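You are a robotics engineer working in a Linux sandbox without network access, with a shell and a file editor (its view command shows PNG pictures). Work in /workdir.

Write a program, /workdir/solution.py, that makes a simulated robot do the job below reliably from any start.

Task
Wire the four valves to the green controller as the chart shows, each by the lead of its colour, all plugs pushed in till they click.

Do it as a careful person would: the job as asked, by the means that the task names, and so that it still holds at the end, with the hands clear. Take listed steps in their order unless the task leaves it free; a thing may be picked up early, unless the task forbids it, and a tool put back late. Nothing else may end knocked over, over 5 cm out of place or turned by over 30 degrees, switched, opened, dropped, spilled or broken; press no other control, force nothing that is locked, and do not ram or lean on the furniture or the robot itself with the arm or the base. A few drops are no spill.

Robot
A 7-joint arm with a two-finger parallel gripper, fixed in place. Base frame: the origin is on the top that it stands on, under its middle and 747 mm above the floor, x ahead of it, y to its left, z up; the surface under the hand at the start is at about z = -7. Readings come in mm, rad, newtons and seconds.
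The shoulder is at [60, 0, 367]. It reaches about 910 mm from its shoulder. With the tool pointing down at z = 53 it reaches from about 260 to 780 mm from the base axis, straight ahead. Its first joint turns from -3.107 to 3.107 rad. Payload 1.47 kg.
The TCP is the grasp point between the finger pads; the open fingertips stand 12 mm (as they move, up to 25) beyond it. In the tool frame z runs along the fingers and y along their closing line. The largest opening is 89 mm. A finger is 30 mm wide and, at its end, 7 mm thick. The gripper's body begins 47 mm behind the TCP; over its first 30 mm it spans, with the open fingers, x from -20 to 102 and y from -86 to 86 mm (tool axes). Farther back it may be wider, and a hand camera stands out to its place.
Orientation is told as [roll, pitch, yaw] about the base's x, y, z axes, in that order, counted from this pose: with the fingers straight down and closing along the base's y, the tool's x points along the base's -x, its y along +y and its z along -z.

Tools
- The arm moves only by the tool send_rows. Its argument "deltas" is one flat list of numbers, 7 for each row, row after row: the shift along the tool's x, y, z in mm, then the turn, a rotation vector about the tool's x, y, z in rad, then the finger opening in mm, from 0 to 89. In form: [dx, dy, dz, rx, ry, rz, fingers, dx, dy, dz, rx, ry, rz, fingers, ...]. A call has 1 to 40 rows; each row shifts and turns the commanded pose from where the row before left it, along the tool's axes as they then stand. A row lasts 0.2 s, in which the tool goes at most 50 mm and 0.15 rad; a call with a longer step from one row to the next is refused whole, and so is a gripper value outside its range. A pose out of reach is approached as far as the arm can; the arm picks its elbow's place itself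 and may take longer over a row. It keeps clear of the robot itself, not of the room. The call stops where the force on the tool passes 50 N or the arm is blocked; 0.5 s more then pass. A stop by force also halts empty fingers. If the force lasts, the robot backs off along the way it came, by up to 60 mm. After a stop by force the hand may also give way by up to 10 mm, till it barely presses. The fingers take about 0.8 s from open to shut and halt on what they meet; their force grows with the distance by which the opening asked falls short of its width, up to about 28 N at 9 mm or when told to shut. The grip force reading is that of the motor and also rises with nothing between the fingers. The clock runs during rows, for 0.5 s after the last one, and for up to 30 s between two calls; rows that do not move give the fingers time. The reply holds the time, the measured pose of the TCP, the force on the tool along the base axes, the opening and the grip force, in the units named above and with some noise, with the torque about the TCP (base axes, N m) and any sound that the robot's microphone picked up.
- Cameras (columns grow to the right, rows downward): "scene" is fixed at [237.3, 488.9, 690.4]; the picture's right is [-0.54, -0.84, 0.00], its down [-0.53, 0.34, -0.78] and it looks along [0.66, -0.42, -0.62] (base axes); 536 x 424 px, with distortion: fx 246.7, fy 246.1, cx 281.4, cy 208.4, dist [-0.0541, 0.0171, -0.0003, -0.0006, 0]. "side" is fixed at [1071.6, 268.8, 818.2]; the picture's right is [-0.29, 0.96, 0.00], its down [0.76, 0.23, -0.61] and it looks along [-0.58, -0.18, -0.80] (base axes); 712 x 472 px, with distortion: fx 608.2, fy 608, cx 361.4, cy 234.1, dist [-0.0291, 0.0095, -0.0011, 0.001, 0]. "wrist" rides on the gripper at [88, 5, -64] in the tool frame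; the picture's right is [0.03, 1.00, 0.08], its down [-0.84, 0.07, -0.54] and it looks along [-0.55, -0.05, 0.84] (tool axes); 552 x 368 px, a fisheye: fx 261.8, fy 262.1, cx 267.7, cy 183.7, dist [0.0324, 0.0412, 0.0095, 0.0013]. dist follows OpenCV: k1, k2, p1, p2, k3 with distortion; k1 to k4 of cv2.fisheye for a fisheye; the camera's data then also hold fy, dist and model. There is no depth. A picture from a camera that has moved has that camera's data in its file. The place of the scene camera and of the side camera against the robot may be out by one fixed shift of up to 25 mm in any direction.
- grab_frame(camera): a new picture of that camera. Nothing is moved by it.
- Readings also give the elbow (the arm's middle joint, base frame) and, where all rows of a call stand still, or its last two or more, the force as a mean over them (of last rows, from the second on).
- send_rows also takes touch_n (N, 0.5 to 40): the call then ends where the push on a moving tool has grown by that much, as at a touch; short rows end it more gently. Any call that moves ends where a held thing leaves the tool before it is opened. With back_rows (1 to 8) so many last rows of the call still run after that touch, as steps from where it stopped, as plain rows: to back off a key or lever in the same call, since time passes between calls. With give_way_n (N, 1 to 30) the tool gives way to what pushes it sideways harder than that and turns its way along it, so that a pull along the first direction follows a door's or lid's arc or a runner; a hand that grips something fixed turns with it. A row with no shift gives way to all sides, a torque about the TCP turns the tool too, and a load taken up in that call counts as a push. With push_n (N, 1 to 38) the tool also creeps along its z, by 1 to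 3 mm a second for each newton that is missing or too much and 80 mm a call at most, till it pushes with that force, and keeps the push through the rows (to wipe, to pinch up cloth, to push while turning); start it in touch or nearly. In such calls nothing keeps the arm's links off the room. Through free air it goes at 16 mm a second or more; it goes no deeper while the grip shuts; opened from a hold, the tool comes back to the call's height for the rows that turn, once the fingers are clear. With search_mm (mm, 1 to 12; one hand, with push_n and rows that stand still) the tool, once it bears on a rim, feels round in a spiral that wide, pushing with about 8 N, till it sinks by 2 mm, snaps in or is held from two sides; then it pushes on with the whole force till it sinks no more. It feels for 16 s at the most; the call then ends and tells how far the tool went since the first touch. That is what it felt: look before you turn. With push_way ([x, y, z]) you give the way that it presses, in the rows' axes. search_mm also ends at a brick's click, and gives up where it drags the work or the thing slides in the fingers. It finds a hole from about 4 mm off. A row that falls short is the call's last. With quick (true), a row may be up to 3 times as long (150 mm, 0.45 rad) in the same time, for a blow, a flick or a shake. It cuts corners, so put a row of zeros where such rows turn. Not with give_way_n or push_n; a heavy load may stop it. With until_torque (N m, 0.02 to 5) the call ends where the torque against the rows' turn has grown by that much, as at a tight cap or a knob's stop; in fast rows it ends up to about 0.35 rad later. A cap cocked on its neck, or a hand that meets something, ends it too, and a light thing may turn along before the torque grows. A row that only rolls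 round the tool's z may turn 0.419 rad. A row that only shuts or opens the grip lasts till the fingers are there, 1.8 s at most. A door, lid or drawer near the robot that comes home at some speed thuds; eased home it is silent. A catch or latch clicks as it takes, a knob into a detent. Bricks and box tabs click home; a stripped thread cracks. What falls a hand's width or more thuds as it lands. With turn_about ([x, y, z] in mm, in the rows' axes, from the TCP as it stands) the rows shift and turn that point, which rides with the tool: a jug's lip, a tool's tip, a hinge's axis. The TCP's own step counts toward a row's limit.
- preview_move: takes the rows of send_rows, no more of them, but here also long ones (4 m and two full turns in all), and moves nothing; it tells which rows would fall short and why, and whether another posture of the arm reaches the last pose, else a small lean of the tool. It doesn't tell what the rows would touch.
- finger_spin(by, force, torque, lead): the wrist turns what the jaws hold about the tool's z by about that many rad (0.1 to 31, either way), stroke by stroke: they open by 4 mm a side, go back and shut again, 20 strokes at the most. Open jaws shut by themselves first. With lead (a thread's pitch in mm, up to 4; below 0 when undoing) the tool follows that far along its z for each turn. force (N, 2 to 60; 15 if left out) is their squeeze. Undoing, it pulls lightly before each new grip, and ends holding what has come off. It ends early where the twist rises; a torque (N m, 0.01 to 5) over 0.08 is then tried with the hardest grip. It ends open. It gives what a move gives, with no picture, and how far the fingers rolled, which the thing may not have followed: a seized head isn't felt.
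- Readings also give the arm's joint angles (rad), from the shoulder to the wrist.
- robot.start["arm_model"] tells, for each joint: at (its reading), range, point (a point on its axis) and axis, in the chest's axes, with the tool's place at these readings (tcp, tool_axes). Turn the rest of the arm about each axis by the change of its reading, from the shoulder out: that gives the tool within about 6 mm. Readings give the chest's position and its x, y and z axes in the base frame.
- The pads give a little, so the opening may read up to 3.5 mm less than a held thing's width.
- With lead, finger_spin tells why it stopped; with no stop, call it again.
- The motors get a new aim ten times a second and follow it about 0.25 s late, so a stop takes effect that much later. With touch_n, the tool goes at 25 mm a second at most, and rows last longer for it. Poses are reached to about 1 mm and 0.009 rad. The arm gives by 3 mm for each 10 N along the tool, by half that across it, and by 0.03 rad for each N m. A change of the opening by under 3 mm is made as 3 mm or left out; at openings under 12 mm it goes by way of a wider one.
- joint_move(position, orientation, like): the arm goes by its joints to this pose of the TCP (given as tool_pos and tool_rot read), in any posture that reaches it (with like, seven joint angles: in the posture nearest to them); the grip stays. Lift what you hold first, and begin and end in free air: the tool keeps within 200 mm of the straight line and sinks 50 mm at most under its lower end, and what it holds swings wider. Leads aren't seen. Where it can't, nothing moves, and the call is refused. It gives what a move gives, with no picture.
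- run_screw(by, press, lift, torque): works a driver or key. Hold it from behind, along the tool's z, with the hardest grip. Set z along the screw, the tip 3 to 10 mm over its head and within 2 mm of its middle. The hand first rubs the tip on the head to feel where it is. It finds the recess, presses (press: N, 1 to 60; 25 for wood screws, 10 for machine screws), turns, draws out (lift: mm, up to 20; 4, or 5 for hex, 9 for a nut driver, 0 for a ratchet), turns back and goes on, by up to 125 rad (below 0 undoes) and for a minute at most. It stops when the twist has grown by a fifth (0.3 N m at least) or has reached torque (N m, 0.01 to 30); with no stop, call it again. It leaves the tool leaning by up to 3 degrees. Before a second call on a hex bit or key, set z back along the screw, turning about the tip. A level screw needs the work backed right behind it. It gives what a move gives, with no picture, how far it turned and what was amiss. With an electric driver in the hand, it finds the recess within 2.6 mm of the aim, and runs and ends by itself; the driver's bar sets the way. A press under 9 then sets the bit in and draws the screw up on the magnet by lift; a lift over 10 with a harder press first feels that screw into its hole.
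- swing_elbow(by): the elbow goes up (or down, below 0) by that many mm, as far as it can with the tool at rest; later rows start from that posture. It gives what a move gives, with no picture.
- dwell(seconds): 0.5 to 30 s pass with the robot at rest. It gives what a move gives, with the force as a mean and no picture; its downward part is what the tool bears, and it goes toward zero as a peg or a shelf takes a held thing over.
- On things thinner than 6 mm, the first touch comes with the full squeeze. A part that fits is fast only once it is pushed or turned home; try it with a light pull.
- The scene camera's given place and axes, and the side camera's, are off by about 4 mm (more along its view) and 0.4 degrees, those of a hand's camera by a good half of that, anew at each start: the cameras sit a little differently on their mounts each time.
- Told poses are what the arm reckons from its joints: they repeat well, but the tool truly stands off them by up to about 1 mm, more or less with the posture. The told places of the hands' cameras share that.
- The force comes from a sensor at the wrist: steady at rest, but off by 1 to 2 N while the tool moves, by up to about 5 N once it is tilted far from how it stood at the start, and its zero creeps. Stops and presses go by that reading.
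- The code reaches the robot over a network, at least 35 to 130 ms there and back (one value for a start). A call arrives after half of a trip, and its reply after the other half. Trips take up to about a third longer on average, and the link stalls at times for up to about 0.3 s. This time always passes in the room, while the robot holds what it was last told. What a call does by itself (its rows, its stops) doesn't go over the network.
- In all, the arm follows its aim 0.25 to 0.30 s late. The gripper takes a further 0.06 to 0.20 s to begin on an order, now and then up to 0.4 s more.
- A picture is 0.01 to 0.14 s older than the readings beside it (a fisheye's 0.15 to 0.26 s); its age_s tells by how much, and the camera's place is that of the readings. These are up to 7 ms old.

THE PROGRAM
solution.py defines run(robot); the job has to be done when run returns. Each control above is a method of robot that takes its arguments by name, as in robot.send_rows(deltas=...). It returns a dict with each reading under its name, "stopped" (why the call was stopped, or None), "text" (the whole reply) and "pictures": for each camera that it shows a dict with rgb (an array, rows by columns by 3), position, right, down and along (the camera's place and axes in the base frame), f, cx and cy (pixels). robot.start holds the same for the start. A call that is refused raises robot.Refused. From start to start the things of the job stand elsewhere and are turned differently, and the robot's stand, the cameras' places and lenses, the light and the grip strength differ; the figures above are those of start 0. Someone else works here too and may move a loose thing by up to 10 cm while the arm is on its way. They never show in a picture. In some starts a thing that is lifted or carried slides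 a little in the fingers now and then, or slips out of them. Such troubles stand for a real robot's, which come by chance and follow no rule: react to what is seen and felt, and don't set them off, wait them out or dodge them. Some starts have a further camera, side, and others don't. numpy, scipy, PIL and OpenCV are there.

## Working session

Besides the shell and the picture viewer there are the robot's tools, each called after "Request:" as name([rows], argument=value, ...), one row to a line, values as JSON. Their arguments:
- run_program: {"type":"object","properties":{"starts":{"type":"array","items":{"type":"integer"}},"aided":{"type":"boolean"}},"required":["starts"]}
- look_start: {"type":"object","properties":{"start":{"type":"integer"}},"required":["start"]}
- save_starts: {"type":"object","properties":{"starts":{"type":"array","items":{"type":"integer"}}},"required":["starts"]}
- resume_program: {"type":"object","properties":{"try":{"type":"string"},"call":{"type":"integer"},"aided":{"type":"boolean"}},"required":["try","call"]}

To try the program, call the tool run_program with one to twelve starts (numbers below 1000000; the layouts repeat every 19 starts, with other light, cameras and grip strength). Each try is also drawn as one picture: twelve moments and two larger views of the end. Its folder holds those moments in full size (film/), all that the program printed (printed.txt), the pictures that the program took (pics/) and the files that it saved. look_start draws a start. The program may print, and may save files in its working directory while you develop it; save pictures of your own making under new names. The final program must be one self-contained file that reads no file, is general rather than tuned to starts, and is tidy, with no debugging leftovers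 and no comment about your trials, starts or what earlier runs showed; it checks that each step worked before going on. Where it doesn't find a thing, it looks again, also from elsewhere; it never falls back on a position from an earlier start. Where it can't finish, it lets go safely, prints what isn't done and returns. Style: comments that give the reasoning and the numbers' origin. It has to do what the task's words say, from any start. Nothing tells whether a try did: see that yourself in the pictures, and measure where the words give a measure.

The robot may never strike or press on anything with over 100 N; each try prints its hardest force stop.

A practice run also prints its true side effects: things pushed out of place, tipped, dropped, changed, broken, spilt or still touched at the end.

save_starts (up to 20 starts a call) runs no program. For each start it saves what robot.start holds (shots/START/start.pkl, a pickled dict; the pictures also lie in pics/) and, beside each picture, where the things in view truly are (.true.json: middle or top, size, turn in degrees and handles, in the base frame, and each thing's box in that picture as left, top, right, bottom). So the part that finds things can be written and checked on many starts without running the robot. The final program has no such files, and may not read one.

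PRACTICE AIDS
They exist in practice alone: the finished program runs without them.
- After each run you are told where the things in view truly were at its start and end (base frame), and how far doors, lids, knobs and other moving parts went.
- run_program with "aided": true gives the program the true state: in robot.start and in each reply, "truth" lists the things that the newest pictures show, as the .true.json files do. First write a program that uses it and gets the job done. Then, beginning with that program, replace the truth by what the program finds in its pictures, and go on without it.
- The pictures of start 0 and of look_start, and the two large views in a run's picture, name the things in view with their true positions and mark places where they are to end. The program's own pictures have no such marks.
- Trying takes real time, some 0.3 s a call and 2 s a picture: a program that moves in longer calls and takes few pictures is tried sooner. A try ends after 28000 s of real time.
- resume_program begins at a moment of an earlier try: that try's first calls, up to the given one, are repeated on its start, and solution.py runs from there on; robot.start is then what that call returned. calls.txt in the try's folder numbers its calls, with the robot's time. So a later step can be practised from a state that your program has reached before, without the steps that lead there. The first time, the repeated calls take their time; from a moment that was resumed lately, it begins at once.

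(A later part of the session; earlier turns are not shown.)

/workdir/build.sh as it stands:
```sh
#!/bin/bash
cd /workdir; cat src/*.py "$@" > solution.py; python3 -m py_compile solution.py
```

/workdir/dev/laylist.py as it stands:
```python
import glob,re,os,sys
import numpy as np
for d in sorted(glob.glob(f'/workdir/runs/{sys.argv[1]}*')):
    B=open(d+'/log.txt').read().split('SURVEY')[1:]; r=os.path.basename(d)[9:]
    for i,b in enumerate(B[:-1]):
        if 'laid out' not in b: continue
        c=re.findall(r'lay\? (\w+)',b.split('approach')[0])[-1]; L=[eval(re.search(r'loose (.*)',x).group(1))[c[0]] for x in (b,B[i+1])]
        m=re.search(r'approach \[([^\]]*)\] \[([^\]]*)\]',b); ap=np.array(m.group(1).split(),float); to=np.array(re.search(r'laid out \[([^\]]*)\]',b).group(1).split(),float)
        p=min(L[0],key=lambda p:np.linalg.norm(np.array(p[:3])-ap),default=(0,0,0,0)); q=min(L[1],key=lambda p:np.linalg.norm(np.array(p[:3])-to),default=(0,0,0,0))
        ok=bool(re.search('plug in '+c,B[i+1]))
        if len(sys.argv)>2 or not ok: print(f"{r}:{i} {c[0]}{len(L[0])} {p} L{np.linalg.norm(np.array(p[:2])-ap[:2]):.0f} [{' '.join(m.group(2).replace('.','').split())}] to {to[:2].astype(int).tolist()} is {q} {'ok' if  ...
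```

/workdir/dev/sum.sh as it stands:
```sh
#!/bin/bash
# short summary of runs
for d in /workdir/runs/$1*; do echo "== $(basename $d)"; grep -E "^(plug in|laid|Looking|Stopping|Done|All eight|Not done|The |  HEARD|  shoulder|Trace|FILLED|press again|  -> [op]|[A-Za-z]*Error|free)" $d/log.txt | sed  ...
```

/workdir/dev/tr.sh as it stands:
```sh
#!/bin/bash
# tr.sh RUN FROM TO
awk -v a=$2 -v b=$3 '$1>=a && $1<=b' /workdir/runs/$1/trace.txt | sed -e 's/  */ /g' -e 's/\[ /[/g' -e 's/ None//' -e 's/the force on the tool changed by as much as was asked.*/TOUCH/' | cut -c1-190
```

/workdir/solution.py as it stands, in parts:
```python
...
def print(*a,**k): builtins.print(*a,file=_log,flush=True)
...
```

Request:
run_program(starts=[57,39,40,60,62,63,45,65])

```text
start 57: the program ran to its end; ended at 1072 s after 593 calls; force stops 0; side effects: none; picture: runs/050_start57/film.png
truly, at the start (base frame, mm): red lead middle [576.0, -49.0, -3.0]; red plug middle [839.0, -35.0, 0.0], turned -64.0 degrees; red plug middle [308.0, 5.0, 0.0], turned 86.0 degrees; blue lead middle [423.0, -77.0, -5.0]; blue plug middle [701.0, -108.0, 0.0], turned -100.0 degrees; blue plug middle [161.0, -98.0, 0.0], turned 141.0 degrees; yellow lead middle [440.0, 25.0, -5.0]; yellow plug middle [659.0, 73.0, 0.0], turned -41.0 degrees; yellow plug middle [188.0, 8.0, 0.0], turned 117.0 degrees; green lead middle [566.0, -89.0, -4.0]; green plug middle [842.0, -60.0, 0.0], turned -26.0 degrees; green plug middle [293.0, -112.0, 0.0], turned -104.0 degrees; wiring chart middle [587.0, -279.0, 125.0], turned -179.0 degrees
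truly, at the end (base frame, mm): red lead middle [438.0, 68.0, 76.0]; red plug middle [535.0, 163.0, 58.0], turned -86.0 degrees; red plug middle [338.0, 146.0, 82.0], turned 110.0 degrees; blue lead middle [614.0, 81.0, 64.0]; blue plug middle [716.0, 169.0, 82.0], turned -65.0 degrees; blue plug middle [502.0, 161.0, 58.0], turned 92.0 degrees; yellow lead middle [389.0, 69.0, 83.0]; yellow plug middle [469.0, 159.0, 58.0], turned -83.0 degrees; yellow plug middle [255.0, 142.0, 82.0], turned 138.0 degrees; green lead middle [562.0, 83.0, 73.0]; green plug middle [633.0, 164.0, 82.0], turned -50.0 degrees; green plug middle [435.0, 157.0, 58.0], turned 69.0 degrees; wiring chart middle [587.0, -279.0, 125.0], turned -179.0 degrees

start 39: the program ran to its end; ended at 1427 s after 779 calls; force stops 0; side effects: none; picture: runs/050_start39/film.png
truly, at the start (base frame, mm): red lead middle [437.0, 20.0, 1.0]; red plug middle [708.0, -1.0, 4.0], turned 170.0 degrees; red plug middle [173.0, 49.0, 4.0], turned -111.0 degrees; blue lead middle [563.0, -28.0, 0.0]; blue plug middle [831.0, -78.0, 4.0], turned 81.0 degrees; blue plug middle [290.0, -21.0, 4.0], turned 98.0 degrees; yellow lead middle [498.0, 58.0, 0.0]; yellow plug middle [765.0, 100.0, 4.0], turned -86.0 degrees; yellow plug middle [226.0, 36.0, 4.0], turned 89.0 degrees; green lead middle [439.0, -45.0, 1.0]; green plug middle [666.0, -49.0, 4.0], turned -167.0 degrees; green plug middle [188.0, -101.0, 4.0], turned -121.0 degrees; wiring chart middle [567.0, -197.0, 132.0], turned -173.0 degrees
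truly, at the end (base frame, mm): red lead middle [430.0, 87.0, 83.0]; red plug middle [534.0, 187.0, 64.0], turned -82.0 degrees; red plug middle [334.0, 161.0, 88.0], turned 97.0 degrees; blue lead middle [586.0, 109.0, 93.0]; blue plug middle [718.0, 201.0, 88.0], turned -136.0 degrees; blue plug middle [500.0, 183.0, 64.0], turned 97.0 degrees; yellow lead middle [336.0, 93.0, 65.0]; yellow plug middle [467.0, 179.0, 64.0], turned 118.0 degrees; yellow plug middle [250.0, 152.0, 89.0], turned -63.0 degrees; green lead middle [544.0, 91.0, 90.0]; green plug middle [634.0, 192.0, 88.0], turned -64.0 degrees; green plug middle [433.0, 176.0, 64.0], turned 101.0 degrees; wiring chart middle [567.0, -197.0, 132.0], turned -173.0 degrees

start 40: the program ran to its end; ended at 1165 s after 660 calls; force stops 0; side effects: none; picture: runs/050_start40/film.png
truly, at the start (base frame, mm): red lead middle [592.0, -98.0, -1.0]; red plug middle [863.0, -113.0, 4.0], turned 84.0 degrees; red plug middle [351.0, 5.0, 4.0], turned 141.0 degrees; blue lead middle [485.0, -151.0, -1.0]; blue plug middle [769.0, -157.0, 4.0], turned 87.0 degrees; blue plug middle [201.0, -140.0, 4.0], turned 87.0 degrees; yellow lead middle [429.0, -39.0, -1.0]; yellow plug middle [696.0, -29.0, 4.0], turned -83.0 degrees; yellow plug middle [157.0, -11.0, 4.0], turned 88.0 degrees; green lead middle [569.0, -105.0, 0.0]; green plug middle [825.0, -145.0, 4.0], turned 130.0 degrees; green plug middle [310.0, -87.0, 4.0], turned -126.0 degrees
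truly, at the end (base frame, mm): red lead middle [460.0, 21.0, 95.0]; red plug middle [561.0, 102.0, 64.0], turned -95.0 degrees; red plug middle [354.0, 112.0, 89.0], turned 150.0 degrees; blue lead middle [631.0, -1.0, 105.0]; blue plug middle [749.0, 83.0, 89.0], turned -102.0 degrees; blue plug middle [526.0, 104.0, 65.0], turned 86.0 degrees; yellow lead middle [393.0, 26.0, 97.0]; yellow plug middle [492.0, 107.0, 64.0], turned -95.0 degrees; yellow plug middle [268.0, 119.0, 90.0], turned 145.0 degrees; green lead middle [554.0, 6.0, 90.0]; green plug middle [663.0, 89.0, 90.0], turned -96.0 degrees; green plug middle [457.0, 109.0, 65.0], turned 85.0 degrees; wiring chart middle [594.0, -299.0, 122.0], turned 166.0 degrees

start 60: the program ran to its end; ended at 1226 s after 699 calls; force stops 0; side effects: none; picture: runs/050_start60/film.png
truly, at the start (base frame, mm): red lead middle [557.0, -10.0, -2.0]; red plug middle [826.0, 23.0, 2.0], turned -82.0 degrees; red plug middle [289.0, -18.0, 2.0], turned -107.0 degrees; blue lead middle [518.0, -114.0, -2.0]; blue plug middle [787.0, -63.0, 2.0], turned -101.0 degrees; blue plug middle [250.0, -137.0, 2.0], turned -112.0 degrees; yellow lead middle [451.0, 43.0, -2.0]; yellow plug middle [708.0, 52.0, 2.0], turned -125.0 degrees; yellow plug middle [190.0, -30.0, 2.0], turned 119.0 degrees; green lead middle [523.0, -25.0, -2.0]; green plug middle [773.0, 37.0, 2.0], turned -92.0 degrees; green plug middle [287.0, -83.0, 2.0], turned -120.0 degrees; wiring chart middle [575.0, -293.0, 123.0], turned -178.0 degrees
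truly, at the end (base frame, mm): red lead middle [414.0, 76.0, 99.0]; red plug middle [516.0, 182.0, 60.0], turned -85.0 degrees; red plug middle [319.0, 157.0, 84.0], turned 98.0 degrees; blue lead middle [605.0, 93.0, 97.0]; blue plug middle [696.0, 195.0, 84.0], turned -89.0 degrees; blue plug middle [482.0, 178.0, 60.0], turned 96.0 degrees; yellow lead middle [355.0, 72.0, 94.0]; yellow plug middle [449.0, 175.0, 60.0], turned -71.0 degrees; yellow plug middle [237.0, 149.0, 84.0], turned 114.0 degrees; green lead middle [512.0, 84.0, 90.0]; green plug middle [613.0, 187.0, 84.0], turned -114.0 degrees; green plug middle [416.0, 172.0, 60.0], turned 96.0 degrees; wiring chart middle [575.0, -293.0, 123.0], turned -178.0 degrees

start 62: the program ran to its end; ended at 1268 s after 737 calls; force stops 0; side effects: none; picture: runs/050_start62/film.png
truly, at the start (base frame, mm): red lead middle [421.0, -90.0, 6.0]; red plug middle [676.0, -112.0, 7.0], turned -85.0 degrees; red plug middle [196.0, 52.0, 7.0], turned 44.0 degrees; blue lead middle [412.0, -137.0, 3.0]; blue plug middle [678.0, -156.0, 7.0], turned 112.0 degrees; blue plug middle [172.0, -212.0, 7.0], turned 155.0 degrees; yellow lead middle [431.0, -83.0, 2.0]; yellow plug middle [664.0, -40.0, 7.0], turned 138.0 degrees; yellow plug middle [169.0, -44.0, 7.0], turned 91.0 degrees; green lead middle [533.0, -143.0, 2.0]; green plug middle [813.0, -102.0, 7.0], turned 99.0 degrees; green plug middle [253.0, -185.0, 7.0], turned 98.0 degrees; wiring chart middle [430.0, -336.0, 139.0], turned 176.0 degrees
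truly, at the end (base frame, mm): red lead middle [465.0, 35.0, 81.0]; red plug middle [555.0, 110.0, 66.0], turned 86.0 degrees; red plug middle [355.0, 114.0, 90.0], turned 10.0 degrees; blue lead middle [594.0, 32.0, 75.0]; blue plug middle [739.0, 98.0, 90.0], turned -95.0 degrees; blue plug middle [521.0, 112.0, 66.0], turned 110.0 degrees; yellow lead middle [386.0, 29.0, 83.0]; yellow plug middle [488.0, 113.0, 66.0], turned -93.0 degrees; yellow plug middle [270.0, 117.0, 90.0], turned 132.0 degrees; green lead middle [552.0, 35.0, 76.0]; green plug middle [654.0, 102.0, 90.0], turned -71.0 degrees; green plug middle [454.0, 115.0, 66.0], turned -106.0 degrees; wiring chart middle [430.0, -336.0, 139.0], turned 176.0 degrees

start 63: the program ran to its end; ended at 1173 s after 640 calls; force stops 0; side effects: none; picture: runs/050_start63/film.png
truly, at the start (base frame, mm): red lead middle [581.0, -119.0, 1.0]; red plug middle [838.0, -127.0, 4.0], turned -157.0 degrees; red plug middle [346.0, 5.0, 3.0], turned 63.0 degrees; blue lead middle [379.0, -226.0, -1.0]; blue plug middle [645.0, -182.0, 3.0], turned 115.0 degrees; blue plug middle [107.0, -177.0, 3.0], turned 88.0 degrees; yellow lead middle [403.0, -45.0, -1.0]; yellow plug middle [648.0, -34.0, 4.0], turned -82.0 degrees; yellow plug middle [159.0, 62.0, 3.0], turned 57.0 degrees; green lead middle [543.0, -122.0, -1.0]; green plug middle [810.0, -179.0, 4.0], turned -110.0 degrees; green plug middle [274.0, -56.0, 3.0], turned 60.0 degrees; wiring chart middle [454.0, -354.0, 128.0], turned 180.0 degrees
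truly, at the end (base frame, mm): red lead middle [485.0, 12.0, 88.0]; red plug middle [570.0, 87.0, 63.0], turned -97.0 degrees; red plug middle [371.0, 106.0, 87.0], turned -157.0 degrees; blue lead middle [619.0, -14.0, 96.0]; blue plug middle [751.0, 61.0, 87.0], turned -130.0 degrees; blue plug middle [536.0, 91.0, 62.0], turned 97.0 degrees; yellow lead middle [422.0, 23.0, 97.0]; yellow plug middle [503.0, 95.0, 62.0], turned -58.0 degrees; yellow plug middle [288.0, 115.0, 87.0], turned 134.0 degrees; green lead middle [559.0, -8.0, 86.0]; green plug middle [668.0, 71.0, 87.0], turned -77.0 degrees; green plug middle [470.0, 99.0, 62.0], turned 83.0 degrees; wiring chart middle [454.0, -354.0, 128.0], turned 180.0 degrees

start 45: the program ran to its end; ended at 1140 s after 648 calls; force stops 0; side effects: none; picture: runs/050_start45/film.png
truly, at the start (base frame, mm): red lead middle [576.0, 48.0, 0.0]; red plug middle [848.0, 84.0, 4.0], turned 97.0 degrees; red plug middle [303.0, 11.0, 4.0], turned -89.0 degrees; blue lead middle [534.0, -94.0, 0.0]; blue plug middle [794.0, -9.0, 4.0], turned 128.0 degrees; blue plug middle [264.0, -113.0, 4.0], turned 80.0 degrees; yellow lead middle [443.0, 48.0, 2.0]; yellow plug middle [705.0, 100.0, 5.0], turned -93.0 degrees; yellow plug middle [202.0, -34.0, 4.0], turned -109.0 degrees; green lead middle [490.0, -31.0, 0.0]; green plug middle [737.0, 59.0, 4.0], turned 132.0 degrees; green plug middle [222.0, -55.0, 5.0], turned -80.0 degrees
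truly, at the end (base frame, mm): red lead middle [431.0, 87.0, 96.0]; red plug middle [514.0, 189.0, 63.0], turned -83.0 degrees; red plug middle [317.0, 163.0, 87.0], turned 147.0 degrees; blue lead middle [602.0, 102.0, 103.0]; blue plug middle [696.0, 204.0, 88.0], turned -118.0 degrees; blue plug middle [481.0, 185.0, 63.0], turned 116.0 degrees; yellow lead middle [377.0, 92.0, 84.0]; yellow plug middle [447.0, 181.0, 63.0], turned -82.0 degrees; yellow plug middle [233.0, 153.0, 87.0], turned 96.0 degrees; green lead middle [526.0, 93.0, 93.0]; green plug middle [613.0, 195.0, 88.0], turned -129.0 degrees; green plug middle [414.0, 178.0, 63.0], turned 100.0 degrees; wiring chart middle [406.0, -272.0, 125.0], turned -177.0 degrees

start 65: the program ran to its end; ended at 1145 s after 649 calls; force stops 0; side effects: none; picture: runs/050_start65/film.png
truly, at the start (base frame, mm): red lead middle [487.0, -60.0, 2.0]; red plug middle [756.0, -57.0, 6.0], turned 112.0 degrees; red plug middle [214.0, -27.0, 6.0], turned 89.0 degrees; blue lead middle [599.0, -113.0, 1.0]; blue plug middle [847.0, -85.0, 6.0], turned 140.0 degrees; blue plug middle [333.0, -94.0, 6.0], turned -92.0 degrees; yellow lead middle [436.0, -5.0, 1.0]; yellow plug middle [712.0, -1.0, 6.0], turned -91.0 degrees; yellow plug middle [164.0, 15.0, 6.0], turned 91.0 degrees; green lead middle [595.0, -41.0, 3.0]; green plug middle [875.0, -6.0, 6.0], turned 97.0 degrees; green plug middle [315.0, -60.0, 6.0], turned 109.0 degrees; wiring chart middle [425.0, -327.0, 128.0], turned 169.0 degrees
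truly, at the end (base frame, mm): red lead middle [441.0, 36.0, 100.0]; red plug middle [547.0, 123.0, 67.0], turned -93.0 degrees; red plug middle [341.0, 132.0, 92.0], turned 125.0 degrees; blue lead middle [635.0, 23.0, 111.0]; blue plug middle [736.0, 106.0, 92.0], turned -77.0 degrees; blue plug middle [513.0, 126.0, 67.0], turned 91.0 degrees; yellow lead middle [367.0, 45.0, 100.0]; yellow plug middle [478.0, 128.0, 67.0], turned -94.0 degrees; yellow plug middle [254.0, 138.0, 92.0], turned 134.0 degrees; green lead middle [530.0, 29.0, 94.0]; green plug middle [649.0, 112.0, 92.0], turned -142.0 degrees; green plug middle [443.0, 130.0, 67.0], turned 90.0 degrees; wiring chart middle [425.0, -327.0, 128.0], turned 169.0 degrees
```

```bash
cd /workdir; dev/sum.sh 050; python3 dev/laystat.py 050; python3 dev/laylist.py 050
```

```text
== 050_start39
lay*2|+y3|lay|+y0|+r5|+b4|lay|+b7|!TOUCH;|lay|+r1|lay|+g6|rim*2|+g2|F|Done|
== 050_start40
+r5|+r1|+y3|+y0|+g6|lay|+g2|part way|free: caught True call 429|shoulder|lay|+b4|+b7|F|Done|
== 050_start45
lay|+y3|rim|+y0|+r5|+r1|+g2|+g6|+b4|+b7|F|Done|
== 050_start57
+y3|+y0|lay|+r5|!the hand did not get through (None).|+r5|+r1|+b4|+b7|+g6|+g2|F|Done|
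== 050_start60
lay|+y3|+y0|+g2|rim*3|+g6|+r5|part way|free: caught True call 400|shoulder|!LEFT|+r1|lay|+b4|rim|+b7|F|Done|
== 050_start62
+r5|lay|+r1|+y3|+y0|lay|+g2|+g6|lay|+b4|+b7|F|Done|
== 050_start63
+r5|+r1|lay|+y3|+y0|+g6|lay|+g2|lay|+b4|+b7|F|Done|
== 050_start65
lay|+y3|+y0|lay|+g2|+g6|+r5|lay|+r1|+b4|+b7|F|Done|
plug 12 then plugged 1.0 err [2. 5.]
near small 5 then plugged 1.0 err [10. 71.]
mid small 3 then plugged 0.67 err [15. 23.]
drag 1 then plugged 1.0 err [5. 5.]
[]
39:0 y2 (760,100,5,5) L74 [23 0] to [749,48] is (746,63,5,40) 
```

```bash
cd /workdir; cat dev/troubles.sh; for r in 39 57 60; do echo "== $r"; grep -vE '^   push' runs/050_start$r/log.txt | grep -B6 "Looking again" | cut -c1-150; done; grep -B3 -A3 "left the tool" runs/050_start60/trace.txt | sed 's/ q \[[^]]*\]//' | cut -c1-140
```

```text
#!/bin/bash
# troubles.sh RUN: the touch stops that ended a round
python3 - $1 <<'P'
import re,sys
d='/workdir/runs/'+sys.argv[1]; L=open(d+'/log.txt').read().split('SURVEY call ')[1:]; T={int(l.split()[0]):l for l in open(d+'/trace.txt') if l[0].isdigit()}
for n,(a,b) in enumerate(zip(L,L[1:])):
    if 'did not get through' in a:
        print(n,[re.sub(' +',' ',l)[:70] for l in a.splitlines() if l.startswith(('plug in','  closed'))])
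        for k in range(int(a.split()[0]),int(b.split()[0])):
            if 'stopped' in T.get(k,''): print('   ',re.sub(r' q \[[^]]*\]| +',' ',T[k]).replace('the force on the tool changed by as much as was asked','T')[:105])
P
== 39
  loose {'r': [(171, 43, 5, -175)], 'y': [], 'g': [(736, -60, 5, -22), (204, -105, 5, 160)], 'b': []}
lay? red 6 True
lay? red 19 False
  approach [250.  48.  -2.] [178.  25.] 16 -1
    [v79 call 487]
  closed [250.  48.  -2.] [178.  25.] 16 -1 -0.8 3.2
Looking again: the hand did not get through (stopped in row 3: the force on the tool changed by as much as was asked; the commanded pose now lies on t
== 57
plug in red 5 [771.  -2.   0.] [764.  -4.  -6.] [16. 57.] 26 1
  approach [764.  -4.  -6.] [16. 57.] 26 1
    [v37 call 204]
  closed [764.  -5.  -6.] [16. 57.] 26 1 -1.6 13.7
    [v38 call 213]
  in hand [-0.14  0.   -0.21] 13.7 centre [-3.11  0.   29.45]
Looking again: the hand did not get through (None).
== 60
    [v64 call 439]
  loose {'r': [(223, -13, 2, -166)], 'y': [], 'g': [], 'b': [(783, -61, 2, -10), (254, -137, 2, 158)]}
lay? red 5 True
  approach [223. -13.   2.] [14.  0.] 26 1
    [v65 call 445]
  closed [223. -13.   2.] [14.  0.] 26 1 -1.9 13.6
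Looking again: the hand did not get through (stopped in row 2: the held thing left the tool; the commanded pose is now the measured one).
449 779.4 [222.4 -13.7  24.9] [14. -0.] F [ 0.53 -0.14 -0.15] w 26.0 None 
450 781.0 [222.8 -13.7  26.2] [14. -0.] F [ 0.56 -0.1  -0.12] w 13.6 None 
451 783.4 [222.1 -13.2  60.2] [14.  0.] F [ 0.44 -0.19 -0.39] w 13.6 None 
452 786.2 [258.1 -62.   62.9] [7. 0.] F [ 0.3 -0.1 -0.3] w 0.0 stopped in row 2: the held thing left the tool; the commanded pose is now the
453 787.6 [258.1 -62.   62.9] [7. 0.] F [ 0.43 -0.1  -0.21] w 16.0 None 
454 795.3 [336.4 -86.8 200. ] [7. 0.] F [ 0.4  -0.15 -0.18] w 16.0 None 
455 798.7 [560.5  36.6 245.3] [96.  0.] F [ 0.63 -0.25 -0.03] w 88.8 None 
```

```bash
cd /workdir && dev/tr.sh 050_start57 208 226 | cut -c1-190; echo; dev/tr.sh 050_start39 491 500 | cut -c1-170; grep -h "did not get through (None)" runs/0[2-5]*/log.txt | wc -l; grep -l "did not get through (None)" runs/0[1-5]*/log.txt
```

```text
208 366.8 [752.3 -9.1 19. ] [17. 57.] F [-0.86 0.7 2.82] w 26.0 q [-0.89 1.78 1.26 1.66 0.39 -0.58 -1.97] 
209 368.6 [752.4 -9.1 19. ] [17. 57.] F [-0.8 0.74 2.98] w 13.7 q [-0.89 1.78 1.26 1.67 0.38 -0.58 -1.97] 
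210 370.3 [751.6 -7.7 36.2] [16. 57.] F [-0.36 0.37 0.1 ] w 13.7 q [-0.89 1.73 1.26 1.7 0.43 -0.61 -1.95] 
211 373.6 [763. -45.7 75.4] [16. 57.] F [-0.27 0.22 0.05] w 13.7 q [-0.93 1.6 1.26 1.69 0.57 -0.52 -1.99] 
212 374.7 [762.9 -45.6 75.3] [16. 57.] F [-0.21 0.18 0.1 ] w 13.7 q [-0.93 1.6 1.26 1.69 0.57 -0.52 -1.99] 
214 preview every row is in reach
215 preview every row is in reach
216 381.5 [646.4 -38.6 149.7] [16. 19.] F [-0.11 0.07 0.18] w 13.7 q [-0.7 1.17 1.2 1.41 1.93 -0.99 -2.81] 
217 383.2 [628.3 -38.2 163.3] [31. 15.] F [0.1 -0.2 0.2] w 13.7 q [-0.76 1.47 1.6 1.37 1.65 -1.35 -3.06] 
218 393.4 [752.1 -8.6 22.3] [17. 57.] F [-0.22 -0.16 0.44] w 13.7 q [-0.9 1.83 1.33 1.66 0.45 -0.6 -2.1 ] 
219 394.8 [752.1 -8.6 22.4] [17. 57.] F [-0.31 -0.17 0.63] w 19.6 q [-0.9 1.83 1.33 1.66 0.45 -0.6 -2.1 ] 
220 398.6 [762.8 -47. 75.2] [17. 57.] F [-0.48 0.16 0.14] w 19.6 q [-0.94 1.64 1.31 1.68 0.63 -0.53 -2.11] 
221 405.9 [678.9 -41.6 199.5] [16. -0.] F [-0.11 -0.04 0.32] w 19.6 q [0.28 0.69 -0.46 1.51 0.34 1.02 -0.55] 
222 409.1 [574.6 15.1 244.3] [93. -0.] F [-0.05 0.08 0.58] w 88.8 q [0.27 0.24 -0.25 1.99 0.07 0.91 -1.65] 
223 410.5 [574.2 14.9 243.8] [93. 0.] F [0. 0. 0.1] w 88.8 q [-0.21 0.25 0.26 1.99 -0.08 0.92 -1.55] 
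224 412.9 [524.9 11.6 243.6] [93. -50.] F [-0.35 -0.08 0.44] w 88.8 q [0.18 0.31 0.22 2.05 -0.91 1.33 -0.74] 
225 414.0 [524.9 11.6 243.6] [93. -50.] F [-0.19 0.23 0.56] w 88.8 q [0.18 0.31 0.22 2.05 -0.91 1.32 -0.74] 

491 889.3 [247.4 48.3 26.7] [178. 25.] F [2.67 1.24 1.49] w 15.7 q [2.05 -0.74 -2.21 2.72 -1.03 0.75 -2.25] 
492 890.9 [247.5 48.4 26.9] [178. 25.] F [2.56 0.89 1.02] w 3.2 q [2.05 -0.74 -2.21 2.71 -1.02 0.75 -2.25] 
493 894.9 [246.2 47.3 100.7] [178. 25.] F [2.19 0.29 -0.12] w 2.7 q [1.62 -0.61 -1.68 2.81 -0.73 0.93 -2.41] 
494 899.9 [339.3 11.3 103.6] [179. 19.] F [0.5 3.6 0.8] w 2.7 q [1.75 -0.62 -1.83 2.59 -0.78 0.94 -2.5 ] stopped in row 3: TOUCH
495 907.8 [247.4 46.4 29.7] [178. 25.] F [2.31 0.54 2.12] w 2.7 q [2.06 -0.7 -2.21 2.73 -0.99 0.73 -2.27] 
496 909.4 [247.5 46.5 30. ] [178. 25.] F [2.36 0.8 1.67] w 15.1 q [2.06 -0.7 -2.21 2.73 -0.99 0.73 -2.27] 
497 913.2 [245.7 7.4 80.9] [178. 25.] F [2.12 0.62 0.18] w 15.7 q [1.63 -0.54 -1.83 2.81 -0.78 0.86 -2.52] 
498 921.0 [349.5 11.6 201. ] [178. 0.] F [1.36 -0.19 0.17] w 15.7 q [1.03 -0.74 -1.06 2.78 -0.8 0.96 -2.47] 
499 924.4 [579.2 40.6 247.8] [96. -0.] F [1.64 -0.17 0.2 ] w 88.3 q [2.33 -0.43 -2.15 1.94 -0.43 1. -1.29] 
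500 928.0 [579.3 40.6 248.1] [96. 0.] F [1.5 0. 0.4] w 88.3 q [-0.14 0.26 0.24 1.96 -0.07 0.93 -1.55] 
9
runs/011_start7/log.txt
runs/013_start33/log.txt
runs/013_start36/log.txt
runs/013_start37/log.txt
runs/015_start26/log.txt
runs/015_start32/log.txt
runs/021_start41/log.txt
runs/021_start49/log.txt
runs/025_start61/log.txt
runs/029_start137/log.txt
runs/029_start156/log.txt
runs/031_start23/log.txt
runs/031_start4/log.txt
runs/041_start23/log.txt
runs/050_start57/log.txt
```

```bash
cd /workdir && ./build.sh && wc -l solution.py && grep -nE "pickle|open\(|truth|builtins|debug|trial|start [0-9]" solution.py; md5sum solution.py; python3 -c "print([(s,s%19) for s in (3107,4515,5276,6189,7312,8453,9024,10473,11808,12931,13011,14003)])"
```

```text
1602 solution.py
00124dbd744bf3b1f3516e31f16d4072  solution.py
[(3107, 10), (4515, 12), (5276, 13), (6189, 14), (7312, 16), (8453, 17), (9024, 18), (10473, 4), (11808, 9), (12931, 11), (13011, 15), (14003, 0)]
```

Request:
run_program(starts=[3107,4515,5276,6189,7312,8453,9024,10473,11808,12931,13011,14003])

```text
start 3107: the program ran to its end; ended at 1371 s after 759 calls; force stops 0; side effects: none; picture: runs/051_start3107/film.png
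truly, at the start (base frame, mm): red lead middle [423.0, -52.0, -3.0]; red plug middle [692.0, -99.0, 0.0], turned 179.0 degrees; red plug middle [153.0, -5.0, 0.0], turned 78.0 degrees; blue lead middle [453.0, -169.0, -5.0]; blue plug middle [724.0, -242.0, 0.0], turned 91.0 degrees; blue plug middle [223.0, -27.0, 0.0], turned 17.0 degrees; yellow lead middle [523.0, -56.0, -4.0]; yellow plug middle [785.0, -108.0, 0.0], turned -89.0 degrees; yellow plug middle [263.0, -17.0, 0.0], turned 103.0 degrees; green lead middle [581.0, -78.0, -4.0]; green plug middle [861.0, -55.0, 0.0], turned 95.0 degrees; green plug middle [301.0, -95.0, 0.0], turned 86.0 degrees; wiring chart middle [469.0, -327.0, 125.0], turned 171.0 degrees
truly, at the end (base frame, mm): red lead middle [443.0, 11.0, 59.0]; red plug middle [544.0, 81.0, 59.0], turned -94.0 degrees; red plug middle [345.0, 99.0, 83.0], turned 129.0 degrees; blue lead middle [644.0, -11.0, 78.0]; blue plug middle [725.0, 57.0, 83.0], turned 15.0 degrees; blue plug middle [510.0, 85.0, 58.0], turned 84.0 degrees; yellow lead middle [377.0, 18.0, 73.0]; yellow plug middle [477.0, 89.0, 58.0], turned -74.0 degrees; yellow plug middle [262.0, 108.0, 83.0], turned 7.0 degrees; green lead middle [521.0, -11.0, 84.0]; green plug middle [641.0, 66.0, 83.0], turned -96.0 degrees; green plug middle [443.0, 93.0, 58.0], turned 88.0 degrees; wiring chart middle [469.0, -327.0, 125.0], turned 171.0 degrees
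All eight plugs have clicked and are seen in their sockets.

start 4515: the program ran to its end; ended at 1006 s after 569 calls; force stops 0; side effects: none; picture: runs/051_start4515/film.png
truly, at the start (base frame, mm): red lead middle [437.0, 52.0, -1.0]; red plug middle [709.0, 44.0, 3.0], turned 74.0 degrees; red plug middle [207.0, -44.0, 3.0], turned -18.0 degrees; blue lead middle [579.0, -5.0, -1.0]; blue plug middle [860.0, 33.0, 3.0], turned -79.0 degrees; blue plug middle [298.0, -52.0, 3.0], turned 100.0 degrees; yellow lead middle [561.0, 67.0, -2.0]; yellow plug middle [837.0, 89.0, 3.0], turned 94.0 degrees; yellow plug middle [287.0, 37.0, 3.0], turned -83.0 degrees; green lead middle [518.0, 4.0, -1.0]; green plug middle [787.0, -38.0, 3.0], turned -121.0 degrees; green plug middle [240.0, -36.0, 3.0], turned 98.0 degrees; wiring chart middle [464.0, -203.0, 119.0], turned -164.0 degrees
truly, at the end (base frame, mm): red lead middle [423.0, 119.0, 81.0]; red plug middle [542.0, 205.0, 64.0], turned -112.0 degrees; red plug middle [333.0, 182.0, 90.0], turned 116.0 degrees; blue lead middle [634.0, 117.0, 99.0]; blue plug middle [734.0, 216.0, 90.0], turned -86.0 degrees; blue plug middle [506.0, 202.0, 64.0], turned 94.0 degrees; yellow lead middle [397.0, 118.0, 79.0]; yellow plug middle [471.0, 199.0, 65.0], turned -87.0 degrees; yellow plug middle [245.0, 175.0, 90.0], turned -130.0 degrees; green lead middle [549.0, 108.0, 94.0]; green plug middle [646.0, 209.0, 90.0], turned -110.0 degrees; green plug middle [436.0, 196.0, 65.0], turned 94.0 degrees; wiring chart middle [464.0, -203.0, 119.0], turned -164.0 degrees
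All eight plugs have clicked and are seen in their sockets.

start 5276: the program ran to its end; ended at 1548 s after 884 calls; force stops 0; side effects: none; picture: runs/051_start5276/film.png
truly, at the start (base frame, mm): red lead middle [440.0, -64.0, 4.0]; red plug middle [667.0, -57.0, 7.0], turned 150.0 degrees; red plug middle [207.0, -39.0, 7.0], turned -110.0 degrees; blue lead middle [496.0, -82.0, 3.0]; blue plug middle [769.0, -146.0, 7.0], turned -112.0 degrees; blue plug middle [232.0, -98.0, 7.0], turned -145.0 degrees; yellow lead middle [570.0, -3.0, 3.0]; yellow plug middle [841.0, 11.0, 7.0], turned -86.0 degrees; yellow plug middle [301.0, -41.0, 7.0], turned -161.0 degrees; green lead middle [521.0, -19.0, 3.0]; green plug middle [797.0, -67.0, 7.0], turned 74.0 degrees; green plug middle [253.0, -25.0, 7.0], turned -84.0 degrees
truly, at the end (base frame, mm): red lead middle [457.0, 32.0, 92.0]; red plug middle [571.0, 122.0, 68.0], turned -138.0 degrees; red plug middle [363.0, 123.0, 94.0], turned 88.0 degrees; blue lead middle [644.0, 37.0, 95.0]; blue plug middle [762.0, 112.0, 94.0], turned 52.0 degrees; blue plug middle [536.0, 123.0, 68.0], turned -92.0 degrees; yellow lead middle [382.0, 56.0, 97.0]; yellow plug middle [501.0, 124.0, 68.0], turned -94.0 degrees; yellow plug middle [275.0, 125.0, 94.0], turned -5.0 degrees; green lead middle [575.0, 39.0, 89.0]; green plug middle [674.0, 114.0, 94.0], turned -128.0 degrees; green plug middle [466.0, 125.0, 68.0], turned 110.0 degrees; wiring chart middle [449.0, -272.0, 136.0], turned 174.0 degrees
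Looking again: the hand did not get through (stopped in row 3: the force on the tool changed by as much as was asked; the commanded pose now lies on the row's line, as far along as the tool got).
All eight plugs have clicked and are seen in their sockets.

start 6189: the program ran to its end; ended at 1486 s after 828 calls; force stops 0; side effects: none; picture: runs/051_start6189/film.png
truly, at the start (base frame, mm): red lead middle [603.0, -20.0, -2.0]; red plug middle [849.0, -57.0, 2.0], turned 114.0 degrees; red plug middle [336.0, 11.0, 2.0], turned 82.0 degrees; blue lead middle [523.0, -140.0, -3.0]; blue plug middle [803.0, -122.0, 2.0], turned -94.0 degrees; blue plug middle [280.0, -235.0, 2.0], turned 151.0 degrees; yellow lead middle [488.0, -17.0, -2.0]; yellow plug middle [760.0, -13.0, 2.0], turned 114.0 degrees; yellow plug middle [224.0, -6.0, 2.0], turned -117.0 degrees; green lead middle [481.0, -72.0, 0.0]; green plug middle [735.0, -184.0, 2.0], turned 147.0 degrees; green plug middle [210.0, -71.0, 2.0], turned -144.0 degrees
truly, at the end (base frame, mm): red lead middle [449.0, 21.0, 89.0]; red plug middle [559.0, 105.0, 65.0], turned -92.0 degrees; red plug middle [345.0, 110.0, 91.0], turned 115.0 degrees; blue lead middle [648.0, 16.0, 65.0]; blue plug middle [753.0, 92.0, 91.0], turned -56.0 degrees; blue plug middle [523.0, 107.0, 66.0], turned 88.0 degrees; yellow lead middle [369.0, 25.0, 97.0]; yellow plug middle [487.0, 109.0, 65.0], turned -112.0 degrees; yellow plug middle [256.0, 114.0, 91.0], turned 87.0 degrees; green lead middle [536.0, 18.0, 65.0]; green plug middle [663.0, 96.0, 91.0], turned -141.0 degrees; green plug middle [451.0, 110.0, 65.0], turned 88.0 degrees; wiring chart middle [600.0, -333.0, 118.0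], turned -169.0 degrees
Looking again: the hand did not get through (stopped in row 2: the force on the tool changed by as much as was asked; the commanded pose now lies on the row's line, as far along as the tool got).
Looking again: the hand did not get through (stopped in row 6: the force on the tool changed by as much as was asked; the commanded pose now lies on the row's line, as far along as the tool got).
Looking again: the hand did not get through (stopped in row 5: the force on the tool changed by as much as was asked; the commanded pose now lies on the row's line, as far along as the tool got).
All eight plugs have clicked and are seen in their sockets.

start 7312: the program ran to its end; ended at 1217 s after 665 calls; force stops 0; side effects: none; picture: runs/051_start7312/film.png
truly, at the start (base frame, mm): red lead middle [568.0, 3.0, -6.0]; red plug middle [832.0, -40.0, -2.0], turned -113.0 degrees; red plug middle [308.0, 43.0, -2.0], turned 151.0 degrees; blue lead middle [581.0, -176.0, -7.0]; blue plug middle [834.0, -87.0, -2.0], turned -66.0 degrees; blue plug middle [318.0, -127.0, -2.0], turned -117.0 degrees; yellow lead middle [423.0, 19.0, -7.0]; yellow plug middle [694.0, 49.0, -2.0], turned -81.0 degrees; yellow plug middle [163.0, 59.0, -2.0], turned 84.0 degrees; green lead middle [477.0, -50.0, -7.0]; green plug middle [746.0, -83.0, -2.0], turned -111.0 degrees; green plug middle [202.0, -47.0, -2.0], turned -106.0 degrees; wiring chart middle [496.0, -314.0, 116.0], turned -178.0 degrees
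truly, at the end (base frame, mm): red lead middle [459.0, 66.0, 93.0]; red plug middle [555.0, 158.0, 61.0], turned -90.0 degrees; red plug middle [342.0, 150.0, 87.0], turned 157.0 degrees; blue lead middle [645.0, 62.0, 105.0]; blue plug middle [751.0, 155.0, 87.0], turned -84.0 degrees; blue plug middle [519.0, 158.0, 61.0], turned 90.0 degrees; yellow lead middle [357.0, 66.0, 108.0]; yellow plug middle [483.0, 157.0, 61.0], turned -84.0 degrees; yellow plug middle [252.0, 150.0, 87.0], turned 81.0 degrees; green lead middle [535.0, 62.0, 97.0]; green plug middle [661.0, 154.0, 87.0], turned -135.0 degrees; green plug middle [447.0, 157.0, 61.0], turned 91.0 degrees; wiring chart middle [496.0, -314.0, 116.0], turned -178.0 degrees
All eight plugs have clicked and are seen in their sockets.

start 8453: the program ran to its end; ended at 1512 s after 868 calls; force stops 0; side effects: none; picture: runs/051_start8453/film.png
truly, at the start (base frame, mm): red lead middle [558.0, -59.0, -2.0]; red plug middle [829.0, -27.0, 1.0], turned 96.0 degrees; red plug middle [301.0, -92.0, 1.0], turned -85.0 degrees; blue lead middle [453.0, -120.0, -4.0]; blue plug middle [694.0, -213.0, 1.0], turned -141.0 degrees; blue plug middle [191.0, -77.0, 1.0], turned -129.0 degrees; yellow lead middle [538.0, -78.0, -1.0]; yellow plug middle [804.0, -133.0, 1.0], turned 88.0 degrees; yellow plug middle [276.0, 2.0, 1.0], turned -104.0 degrees; green lead middle [472.0, -74.0, -3.0]; green plug middle [749.0, -140.0, 1.0], turned 75.0 degrees; green plug middle [196.0, -6.0, 1.0], turned -90.0 degrees
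truly, at the end (base frame, mm): red lead middle [467.0, 34.0, 85.0]; red plug middle [573.0, 99.0, 63.0], turned -73.0 degrees; red plug middle [364.0, 114.0, 88.0], turned 131.0 degrees; blue lead middle [630.0, -3.0, 102.0]; blue plug middle [764.0, 74.0, 88.0], turned -129.0 degrees; blue plug middle [538.0, 102.0, 63.0], turned 86.0 degrees; yellow lead middle [403.0, 35.0, 81.0]; yellow plug middle [503.0, 105.0, 63.0], turned -55.0 degrees; yellow plug middle [276.0, 123.0, 88.0], turned 130.0 degrees; green lead middle [552.0, 9.0, 78.0]; green plug middle [676.0, 83.0, 88.0], turned -144.0 degrees; green plug middle [468.0, 109.0, 63.0], turned 82.0 degrees; wiring chart middle [426.0, -303.0, 118.0], turned -176.0 degrees
Looking again: the hand did not get through (stopped in row 1: the force on the tool changed by as much as was asked; the commanded pose now lies on the row's line, as far along as the tool got).
Looking again: the hand did not get through (stopped in row 1: the held thing left the tool; the commanded pose is now the measured one).
Looking again: the hand did not get through (stopped in row 2: the held thing left the tool; the commanded pose is now the measured one).
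All eight plugs have clicked and are seen in their sockets.

start 9024: the program ran to its end; ended at 2378 s after 1404 calls; force stops 0; side effects: none; picture: runs/051_start9024/film.png
truly, at the start (base frame, mm): red lead middle [591.0, 68.0, -3.0]; red plug middle [852.0, 140.0, 1.0], turned 101.0 degrees; red plug middle [334.0, 56.0, 1.0], turned 80.0 degrees; blue lead middle [554.0, 14.0, -3.0]; blue plug middle [818.0, 115.0, 1.0], turned 115.0 degrees; blue plug middle [291.0, -54.0, 1.0], turned -118.0 degrees; yellow lead middle [439.0, 8.0, -3.0]; yellow plug middle [698.0, 31.0, 1.0], turned 131.0 degrees; yellow plug middle [208.0, -47.0, 1.0], turned 159.0 degrees; green lead middle [456.0, -121.0, -3.0]; green plug middle [711.0, -47.0, 1.0], turned -117.0 degrees; green plug middle [216.0, -123.0, 1.0], turned -146.0 degrees; wiring chart middle [582.0, -273.0, 124.0], turned -179.0 degrees
truly, at the end (base frame, mm): red lead middle [578.0, 128.0, 60.0]; red plug middle [532.0, 192.0, 63.0], turned 73.0 degrees; red plug middle [399.0, 67.0, 1.0], turned -84.0 degrees; blue lead middle [577.0, 114.0, 93.0]; blue plug middle [723.0, 207.0, 89.0], turned -25.0 degrees; blue plug middle [497.0, 189.0, 63.0], turned 93.0 degrees; yellow lead middle [401.0, 100.0, 95.0]; yellow plug middle [461.0, 185.0, 63.0], turned -90.0 degrees; yellow plug middle [235.0, 157.0, 89.0], turned 141.0 degrees; green lead middle [492.0, 109.0, 95.0]; green plug middle [636.0, 198.0, 89.0], turned -85.0 degrees; green plug middle [426.0, 182.0, 63.0], turned 125.0 degrees; wiring chart middle [582.0, -273.0, 124.0], turned -179.0 degrees
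Looking again: no lead can be taken as it lies.
Looking again: no lead can be taken as it lies.
Looking again: no lead can be taken as it lies.
Looking again: no lead can be taken as it lies.
Looking again: no lead can be taken as it lies.
Looking again: no lead can be taken as it lies.
Looking again: no lead can be taken as it lies.
Looking again: no lead can be taken as it lies.
Looking again: no lead can be taken as it lies.
Looking again: no lead can be taken as it lies.
Looking again: no lead can be taken as it lies.
Looking again: no lead can be taken as it lies.
Looking again: no lead can be taken as it lies.
Looking again: no lead can be taken as it lies.
Looking again: no lead can be taken as it lies.
Looking again: no lead can be taken as it lies.
Looking again: no lead can be taken as it lies.
Looking again: no lead can be taken as it lies.
Looking again: no lead can be taken as it lies.
Looking again: no lead can be taken as it lies.
Looking again: no lead can be taken as it lies.
Looking again: no lead can be taken as it lies.
Looking again: no lead can be taken as it lies.
Looking again: no lead can be taken as it lies.
Not done: these leads are not plugged in at both ends: red.

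start 10473: the program ran to its end; ended at 1578 s after 935 calls; force stops 0; side effects: none; picture: runs/051_start10473/film.png
truly, at the start (base frame, mm): red lead middle [577.0, -72.0, -5.0]; red plug middle [852.0, -107.0, 0.0], turned -93.0 degrees; red plug middle [302.0, -46.0, 0.0], turned 14.0 degrees; blue lead middle [601.0, -129.0, -3.0]; blue plug middle [872.0, -146.0, 0.0], turned -83.0 degrees; blue plug middle [330.0, -87.0, 0.0], turned 98.0 degrees; yellow lead middle [482.0, -28.0, -5.0]; yellow plug middle [754.0, -32.0, 0.0], turned -75.0 degrees; yellow plug middle [215.0, 38.0, 0.0], turned -110.0 degrees; green lead middle [400.0, -16.0, -3.0]; green plug middle [624.0, -115.0, 0.0], turned 131.0 degrees; green plug middle [173.0, 23.0, 1.0], turned 133.0 degrees
truly, at the end (base frame, mm): red lead middle [466.0, 48.0, 76.0]; red plug middle [556.0, 123.0, 63.0], turned -92.0 degrees; red plug middle [343.0, 129.0, 89.0], turned 20.0 degrees; blue lead middle [590.0, 48.0, 62.0]; blue plug middle [520.0, 125.0, 63.0], turned -37.0 degrees; blue plug middle [751.0, 109.0, 89.0], turned 113.0 degrees; yellow lead middle [383.0, 51.0, 81.0]; yellow plug middle [485.0, 127.0, 63.0], turned -92.0 degrees; yellow plug middle [254.0, 134.0, 89.0], turned 155.0 degrees; green lead middle [497.0, 64.0, 91.0]; green plug middle [661.0, 113.0, 90.0], turned -90.0 degrees; green plug middle [449.0, 129.0, 63.0], turned 79.0 degrees; wiring chart middle [463.0, -285.0, 126.0], turned -170.0 degrees
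All eight plugs have clicked and are seen in their sockets.

start 11808: the program ran to its end; ended at 1359 s after 760 calls; force stops 0; side effects: none; picture: runs/051_start11808/film.png
truly, at the start (base frame, mm): red lead middle [444.0, 37.0, -6.0]; red plug middle [696.0, 98.0, -2.0], turned -98.0 degrees; red plug middle [187.0, -8.0, -2.0], turned -94.0 degrees; blue lead middle [450.0, -56.0, -6.0]; blue plug middle [720.0, 18.0, -2.0], turned -65.0 degrees; blue plug middle [190.0, -151.0, -2.0], turned -84.0 degrees; yellow lead middle [563.0, 108.0, -6.0]; yellow plug middle [835.0, 146.0, -2.0], turned -77.0 degrees; yellow plug middle [292.0, 63.0, -2.0], turned -77.0 degrees; green lead middle [527.0, 18.0, -6.0]; green plug middle [800.0, 88.0, -2.0], turned -74.0 degrees; green plug middle [252.0, -47.0, -2.0], turned -75.0 degrees; wiring chart middle [523.0, -180.0, 124.0], turned -177.0 degrees
truly, at the end (base frame, mm): red lead middle [428.0, 113.0, 60.0]; red plug middle [535.0, 204.0, 57.0], turned -128.0 degrees; red plug middle [339.0, 176.0, 81.0], turned 96.0 degrees; blue lead middle [659.0, 138.0, 97.0]; blue plug middle [715.0, 221.0, 80.0], turned 95.0 degrees; blue plug middle [502.0, 200.0, 57.0], turned 97.0 degrees; yellow lead middle [373.0, 96.0, 74.0]; yellow plug middle [469.0, 196.0, 57.0], turned -84.0 degrees; yellow plug middle [256.0, 166.0, 81.0], turned 95.0 degrees; green lead middle [540.0, 117.0, 62.0]; green plug middle [633.0, 211.0, 81.0], turned -119.0 degrees; green plug middle [436.0, 192.0, 57.0], turned 97.0 degrees; wiring chart middle [523.0, -180.0, 124.0], turned -177.0 degrees
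All eight plugs have clicked and are seen in their sockets.

start 12931: the program ran to its end; ended at 1207 s after 686 calls; force stops 0; side effects: none; picture: runs/051_start12931/film.png
truly, at the start (base frame, mm): red lead middle [596.0, -78.0, 0.0]; red plug middle [870.0, -88.0, 4.0], turned -81.0 degrees; red plug middle [321.0, -65.0, 4.0], turned -84.0 degrees; blue lead middle [561.0, -194.0, 0.0]; blue plug middle [831.0, -226.0, 4.0], turned -123.0 degrees; blue plug middle [299.0, -154.0, 4.0], turned -143.0 degrees; yellow lead middle [530.0, -51.0, 0.0]; yellow plug middle [800.0, -58.0, 4.0], turned 95.0 degrees; yellow plug middle [263.0, -11.0, 4.0], turned -117.0 degrees; green lead middle [547.0, -87.0, 1.0]; green plug middle [811.0, -151.0, 4.0], turned 110.0 degrees; green plug middle [287.0, 20.0, 4.0], turned -104.0 degrees
truly, at the end (base frame, mm): red lead middle [455.0, 14.0, 98.0]; red plug middle [561.0, 98.0, 63.0], turned -96.0 degrees; red plug middle [363.0, 113.0, 87.0], turned 110.0 degrees; blue lead middle [639.0, -8.0, 104.0]; blue plug middle [741.0, 75.0, 87.0], turned -83.0 degrees; blue plug middle [528.0, 102.0, 63.0], turned 84.0 degrees; yellow lead middle [381.0, 26.0, 87.0]; yellow plug middle [494.0, 105.0, 63.0], turned -96.0 degrees; yellow plug middle [280.0, 122.0, 87.0], turned 144.0 degrees; green lead middle [556.0, 10.0, 81.0]; green plug middle [658.0, 84.0, 87.0], turned 27.0 degrees; green plug middle [461.0, 108.0, 63.0], turned -5.0 degrees; wiring chart middle [515.0, -323.0, 121.0], turned -175.0 degrees
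All eight plugs have clicked and are seen in their sockets.

start 13011: the program ran to its end; ended at 1368 s after 780 calls; force stops 0; side effects: none; picture: runs/051_start13011/film.png
truly, at the start (base frame, mm): red lead middle [580.0, -54.0, -4.0]; red plug middle [815.0, 50.0, -2.0], turned -38.0 degrees; red plug middle [346.0, -115.0, 0.0], turned 154.0 degrees; blue lead middle [434.0, -83.0, -6.0]; blue plug middle [711.0, -102.0, -2.0], turned -75.0 degrees; blue plug middle [196.0, -8.0, -2.0], turned 80.0 degrees; yellow lead middle [433.0, -37.0, -5.0]; yellow plug middle [701.0, 24.0, -2.0], turned -82.0 degrees; yellow plug middle [171.0, -35.0, -2.0], turned -125.0 degrees; green lead middle [531.0, -82.0, -6.0]; green plug middle [812.0, -78.0, -2.0], turned 102.0 degrees; green plug middle [270.0, -131.0, -2.0], turned -51.0 degrees; wiring chart middle [454.0, -283.0, 134.0], turned -170.0 degrees
truly, at the end (base frame, mm): red lead middle [425.0, 50.0, 84.0]; red plug middle [546.0, 131.0, 59.0], turned -67.0 degrees; red plug middle [339.0, 123.0, 84.0], turned 48.0 degrees; blue lead middle [611.0, 71.0, 79.0]; blue plug middle [735.0, 130.0, 84.0], turned 159.0 degrees; blue plug middle [511.0, 130.0, 59.0], turned 79.0 degrees; yellow lead middle [366.0, 40.0, 78.0]; yellow plug middle [476.0, 130.0, 60.0], turned -91.0 degrees; yellow plug middle [252.0, 121.0, 84.0], turned 92.0 degrees; green lead middle [548.0, 53.0, 54.0]; green plug middle [648.0, 128.0, 84.0], turned -92.0 degrees; green plug middle [441.0, 129.0, 59.0], turned 90.0 degrees; wiring chart middle [454.0, -284.0, 134.0], turned -169.0 degrees
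Looking again: the hand did not get through (None).
All eight plugs have clicked and are seen in their sockets.

start 14003: the program ran to its end; ended at 1398 s after 825 calls; force stops 0; side effects: none; picture: runs/051_start14003/film.png
truly, at the start (base frame, mm): red lead middle [576.0, -49.0, -3.0]; red plug middle [839.0, -35.0, 0.0], turned -64.0 degrees; red plug middle [308.0, 5.0, 0.0], turned 86.0 degrees; blue lead middle [423.0, -77.0, -5.0]; blue plug middle [701.0, -108.0, 0.0], turned -100.0 degrees; blue plug middle [161.0, -98.0, 0.0], turned 141.0 degrees; yellow lead middle [440.0, 25.0, -5.0]; yellow plug middle [659.0, 73.0, 0.0], turned -41.0 degrees; yellow plug middle [188.0, 8.0, 0.0], turned 117.0 degrees; green lead middle [566.0, -89.0, -4.0]; green plug middle [842.0, -60.0, 0.0], turned -26.0 degrees; green plug middle [293.0, -112.0, 0.0], turned -104.0 degrees
truly, at the end (base frame, mm): red lead middle [440.0, 70.0, 71.0]; red plug middle [535.0, 163.0, 58.0], turned -86.0 degrees; red plug middle [338.0, 146.0, 82.0], turned 72.0 degrees; blue lead middle [611.0, 84.0, 60.0]; blue plug middle [716.0, 169.0, 82.0], turned -68.0 degrees; blue plug middle [502.0, 161.0, 58.0], turned 93.0 degrees; yellow lead middle [383.0, 68.0, 80.0]; yellow plug middle [469.0, 159.0, 58.0], turned -80.0 degrees; yellow plug middle [255.0, 142.0, 82.0], turned 121.0 degrees; green lead middle [556.0, 82.0, 68.0]; green plug middle [633.0, 164.0, 82.0], turned -44.0 degrees; green plug middle [435.0, 157.0, 58.0], turned 47.0 degrees; wiring chart middle [587.0, -279.0, 125.0], turned -179.0 degrees
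Looking again: the hand did not get through (stopped in row 2: the held thing left the tool; the commanded pose is now the measured one).
All eight plugs have clicked and are seen in their sockets.
```

```bash
cd /workdir; cp solution.py dev/solution_v12.py; ls runs/051_start9024 | head; ls runs/051_start9024/pics | wc -l; ls runs/051_start9024/pics | tail -4; ls runs/051_start9024/film | tail -4; cat runs/051_start9024/pics/$(ls runs/051_start9024/pics | grep json | tail -1) | tr -d ' \n' | cut -c1-600; echo; tail -3 runs/051_start9024/calls.txt | cut -c1-200
```

```text
calls.txt
film
film.png
pics
printed.txt
solution.py
538
984_wrist.json
984_wrist.png
994_wrist.json
994_wrist.png
08_1309s.png
09_1613s.png
10_2215s.png
11_2378s.png
{"position":[221.4,286.5,142.4],"right":[0.9877,0.1244,-0.0956],"down":[0.1454,-0.4964,0.8558],"along":[0.059,-0.8591,-0.5083],"f":258.0,"cx":270.3,"cy":189.6,"fy":258.3,"dist":[0.0579,0.0296,0.0076,0.0009],"model":"fisheye","age_s":0.19}

1402 2376.8 s send_rows
1403 2377.9 s dwell
1404 2378.0 s grab_frame
```

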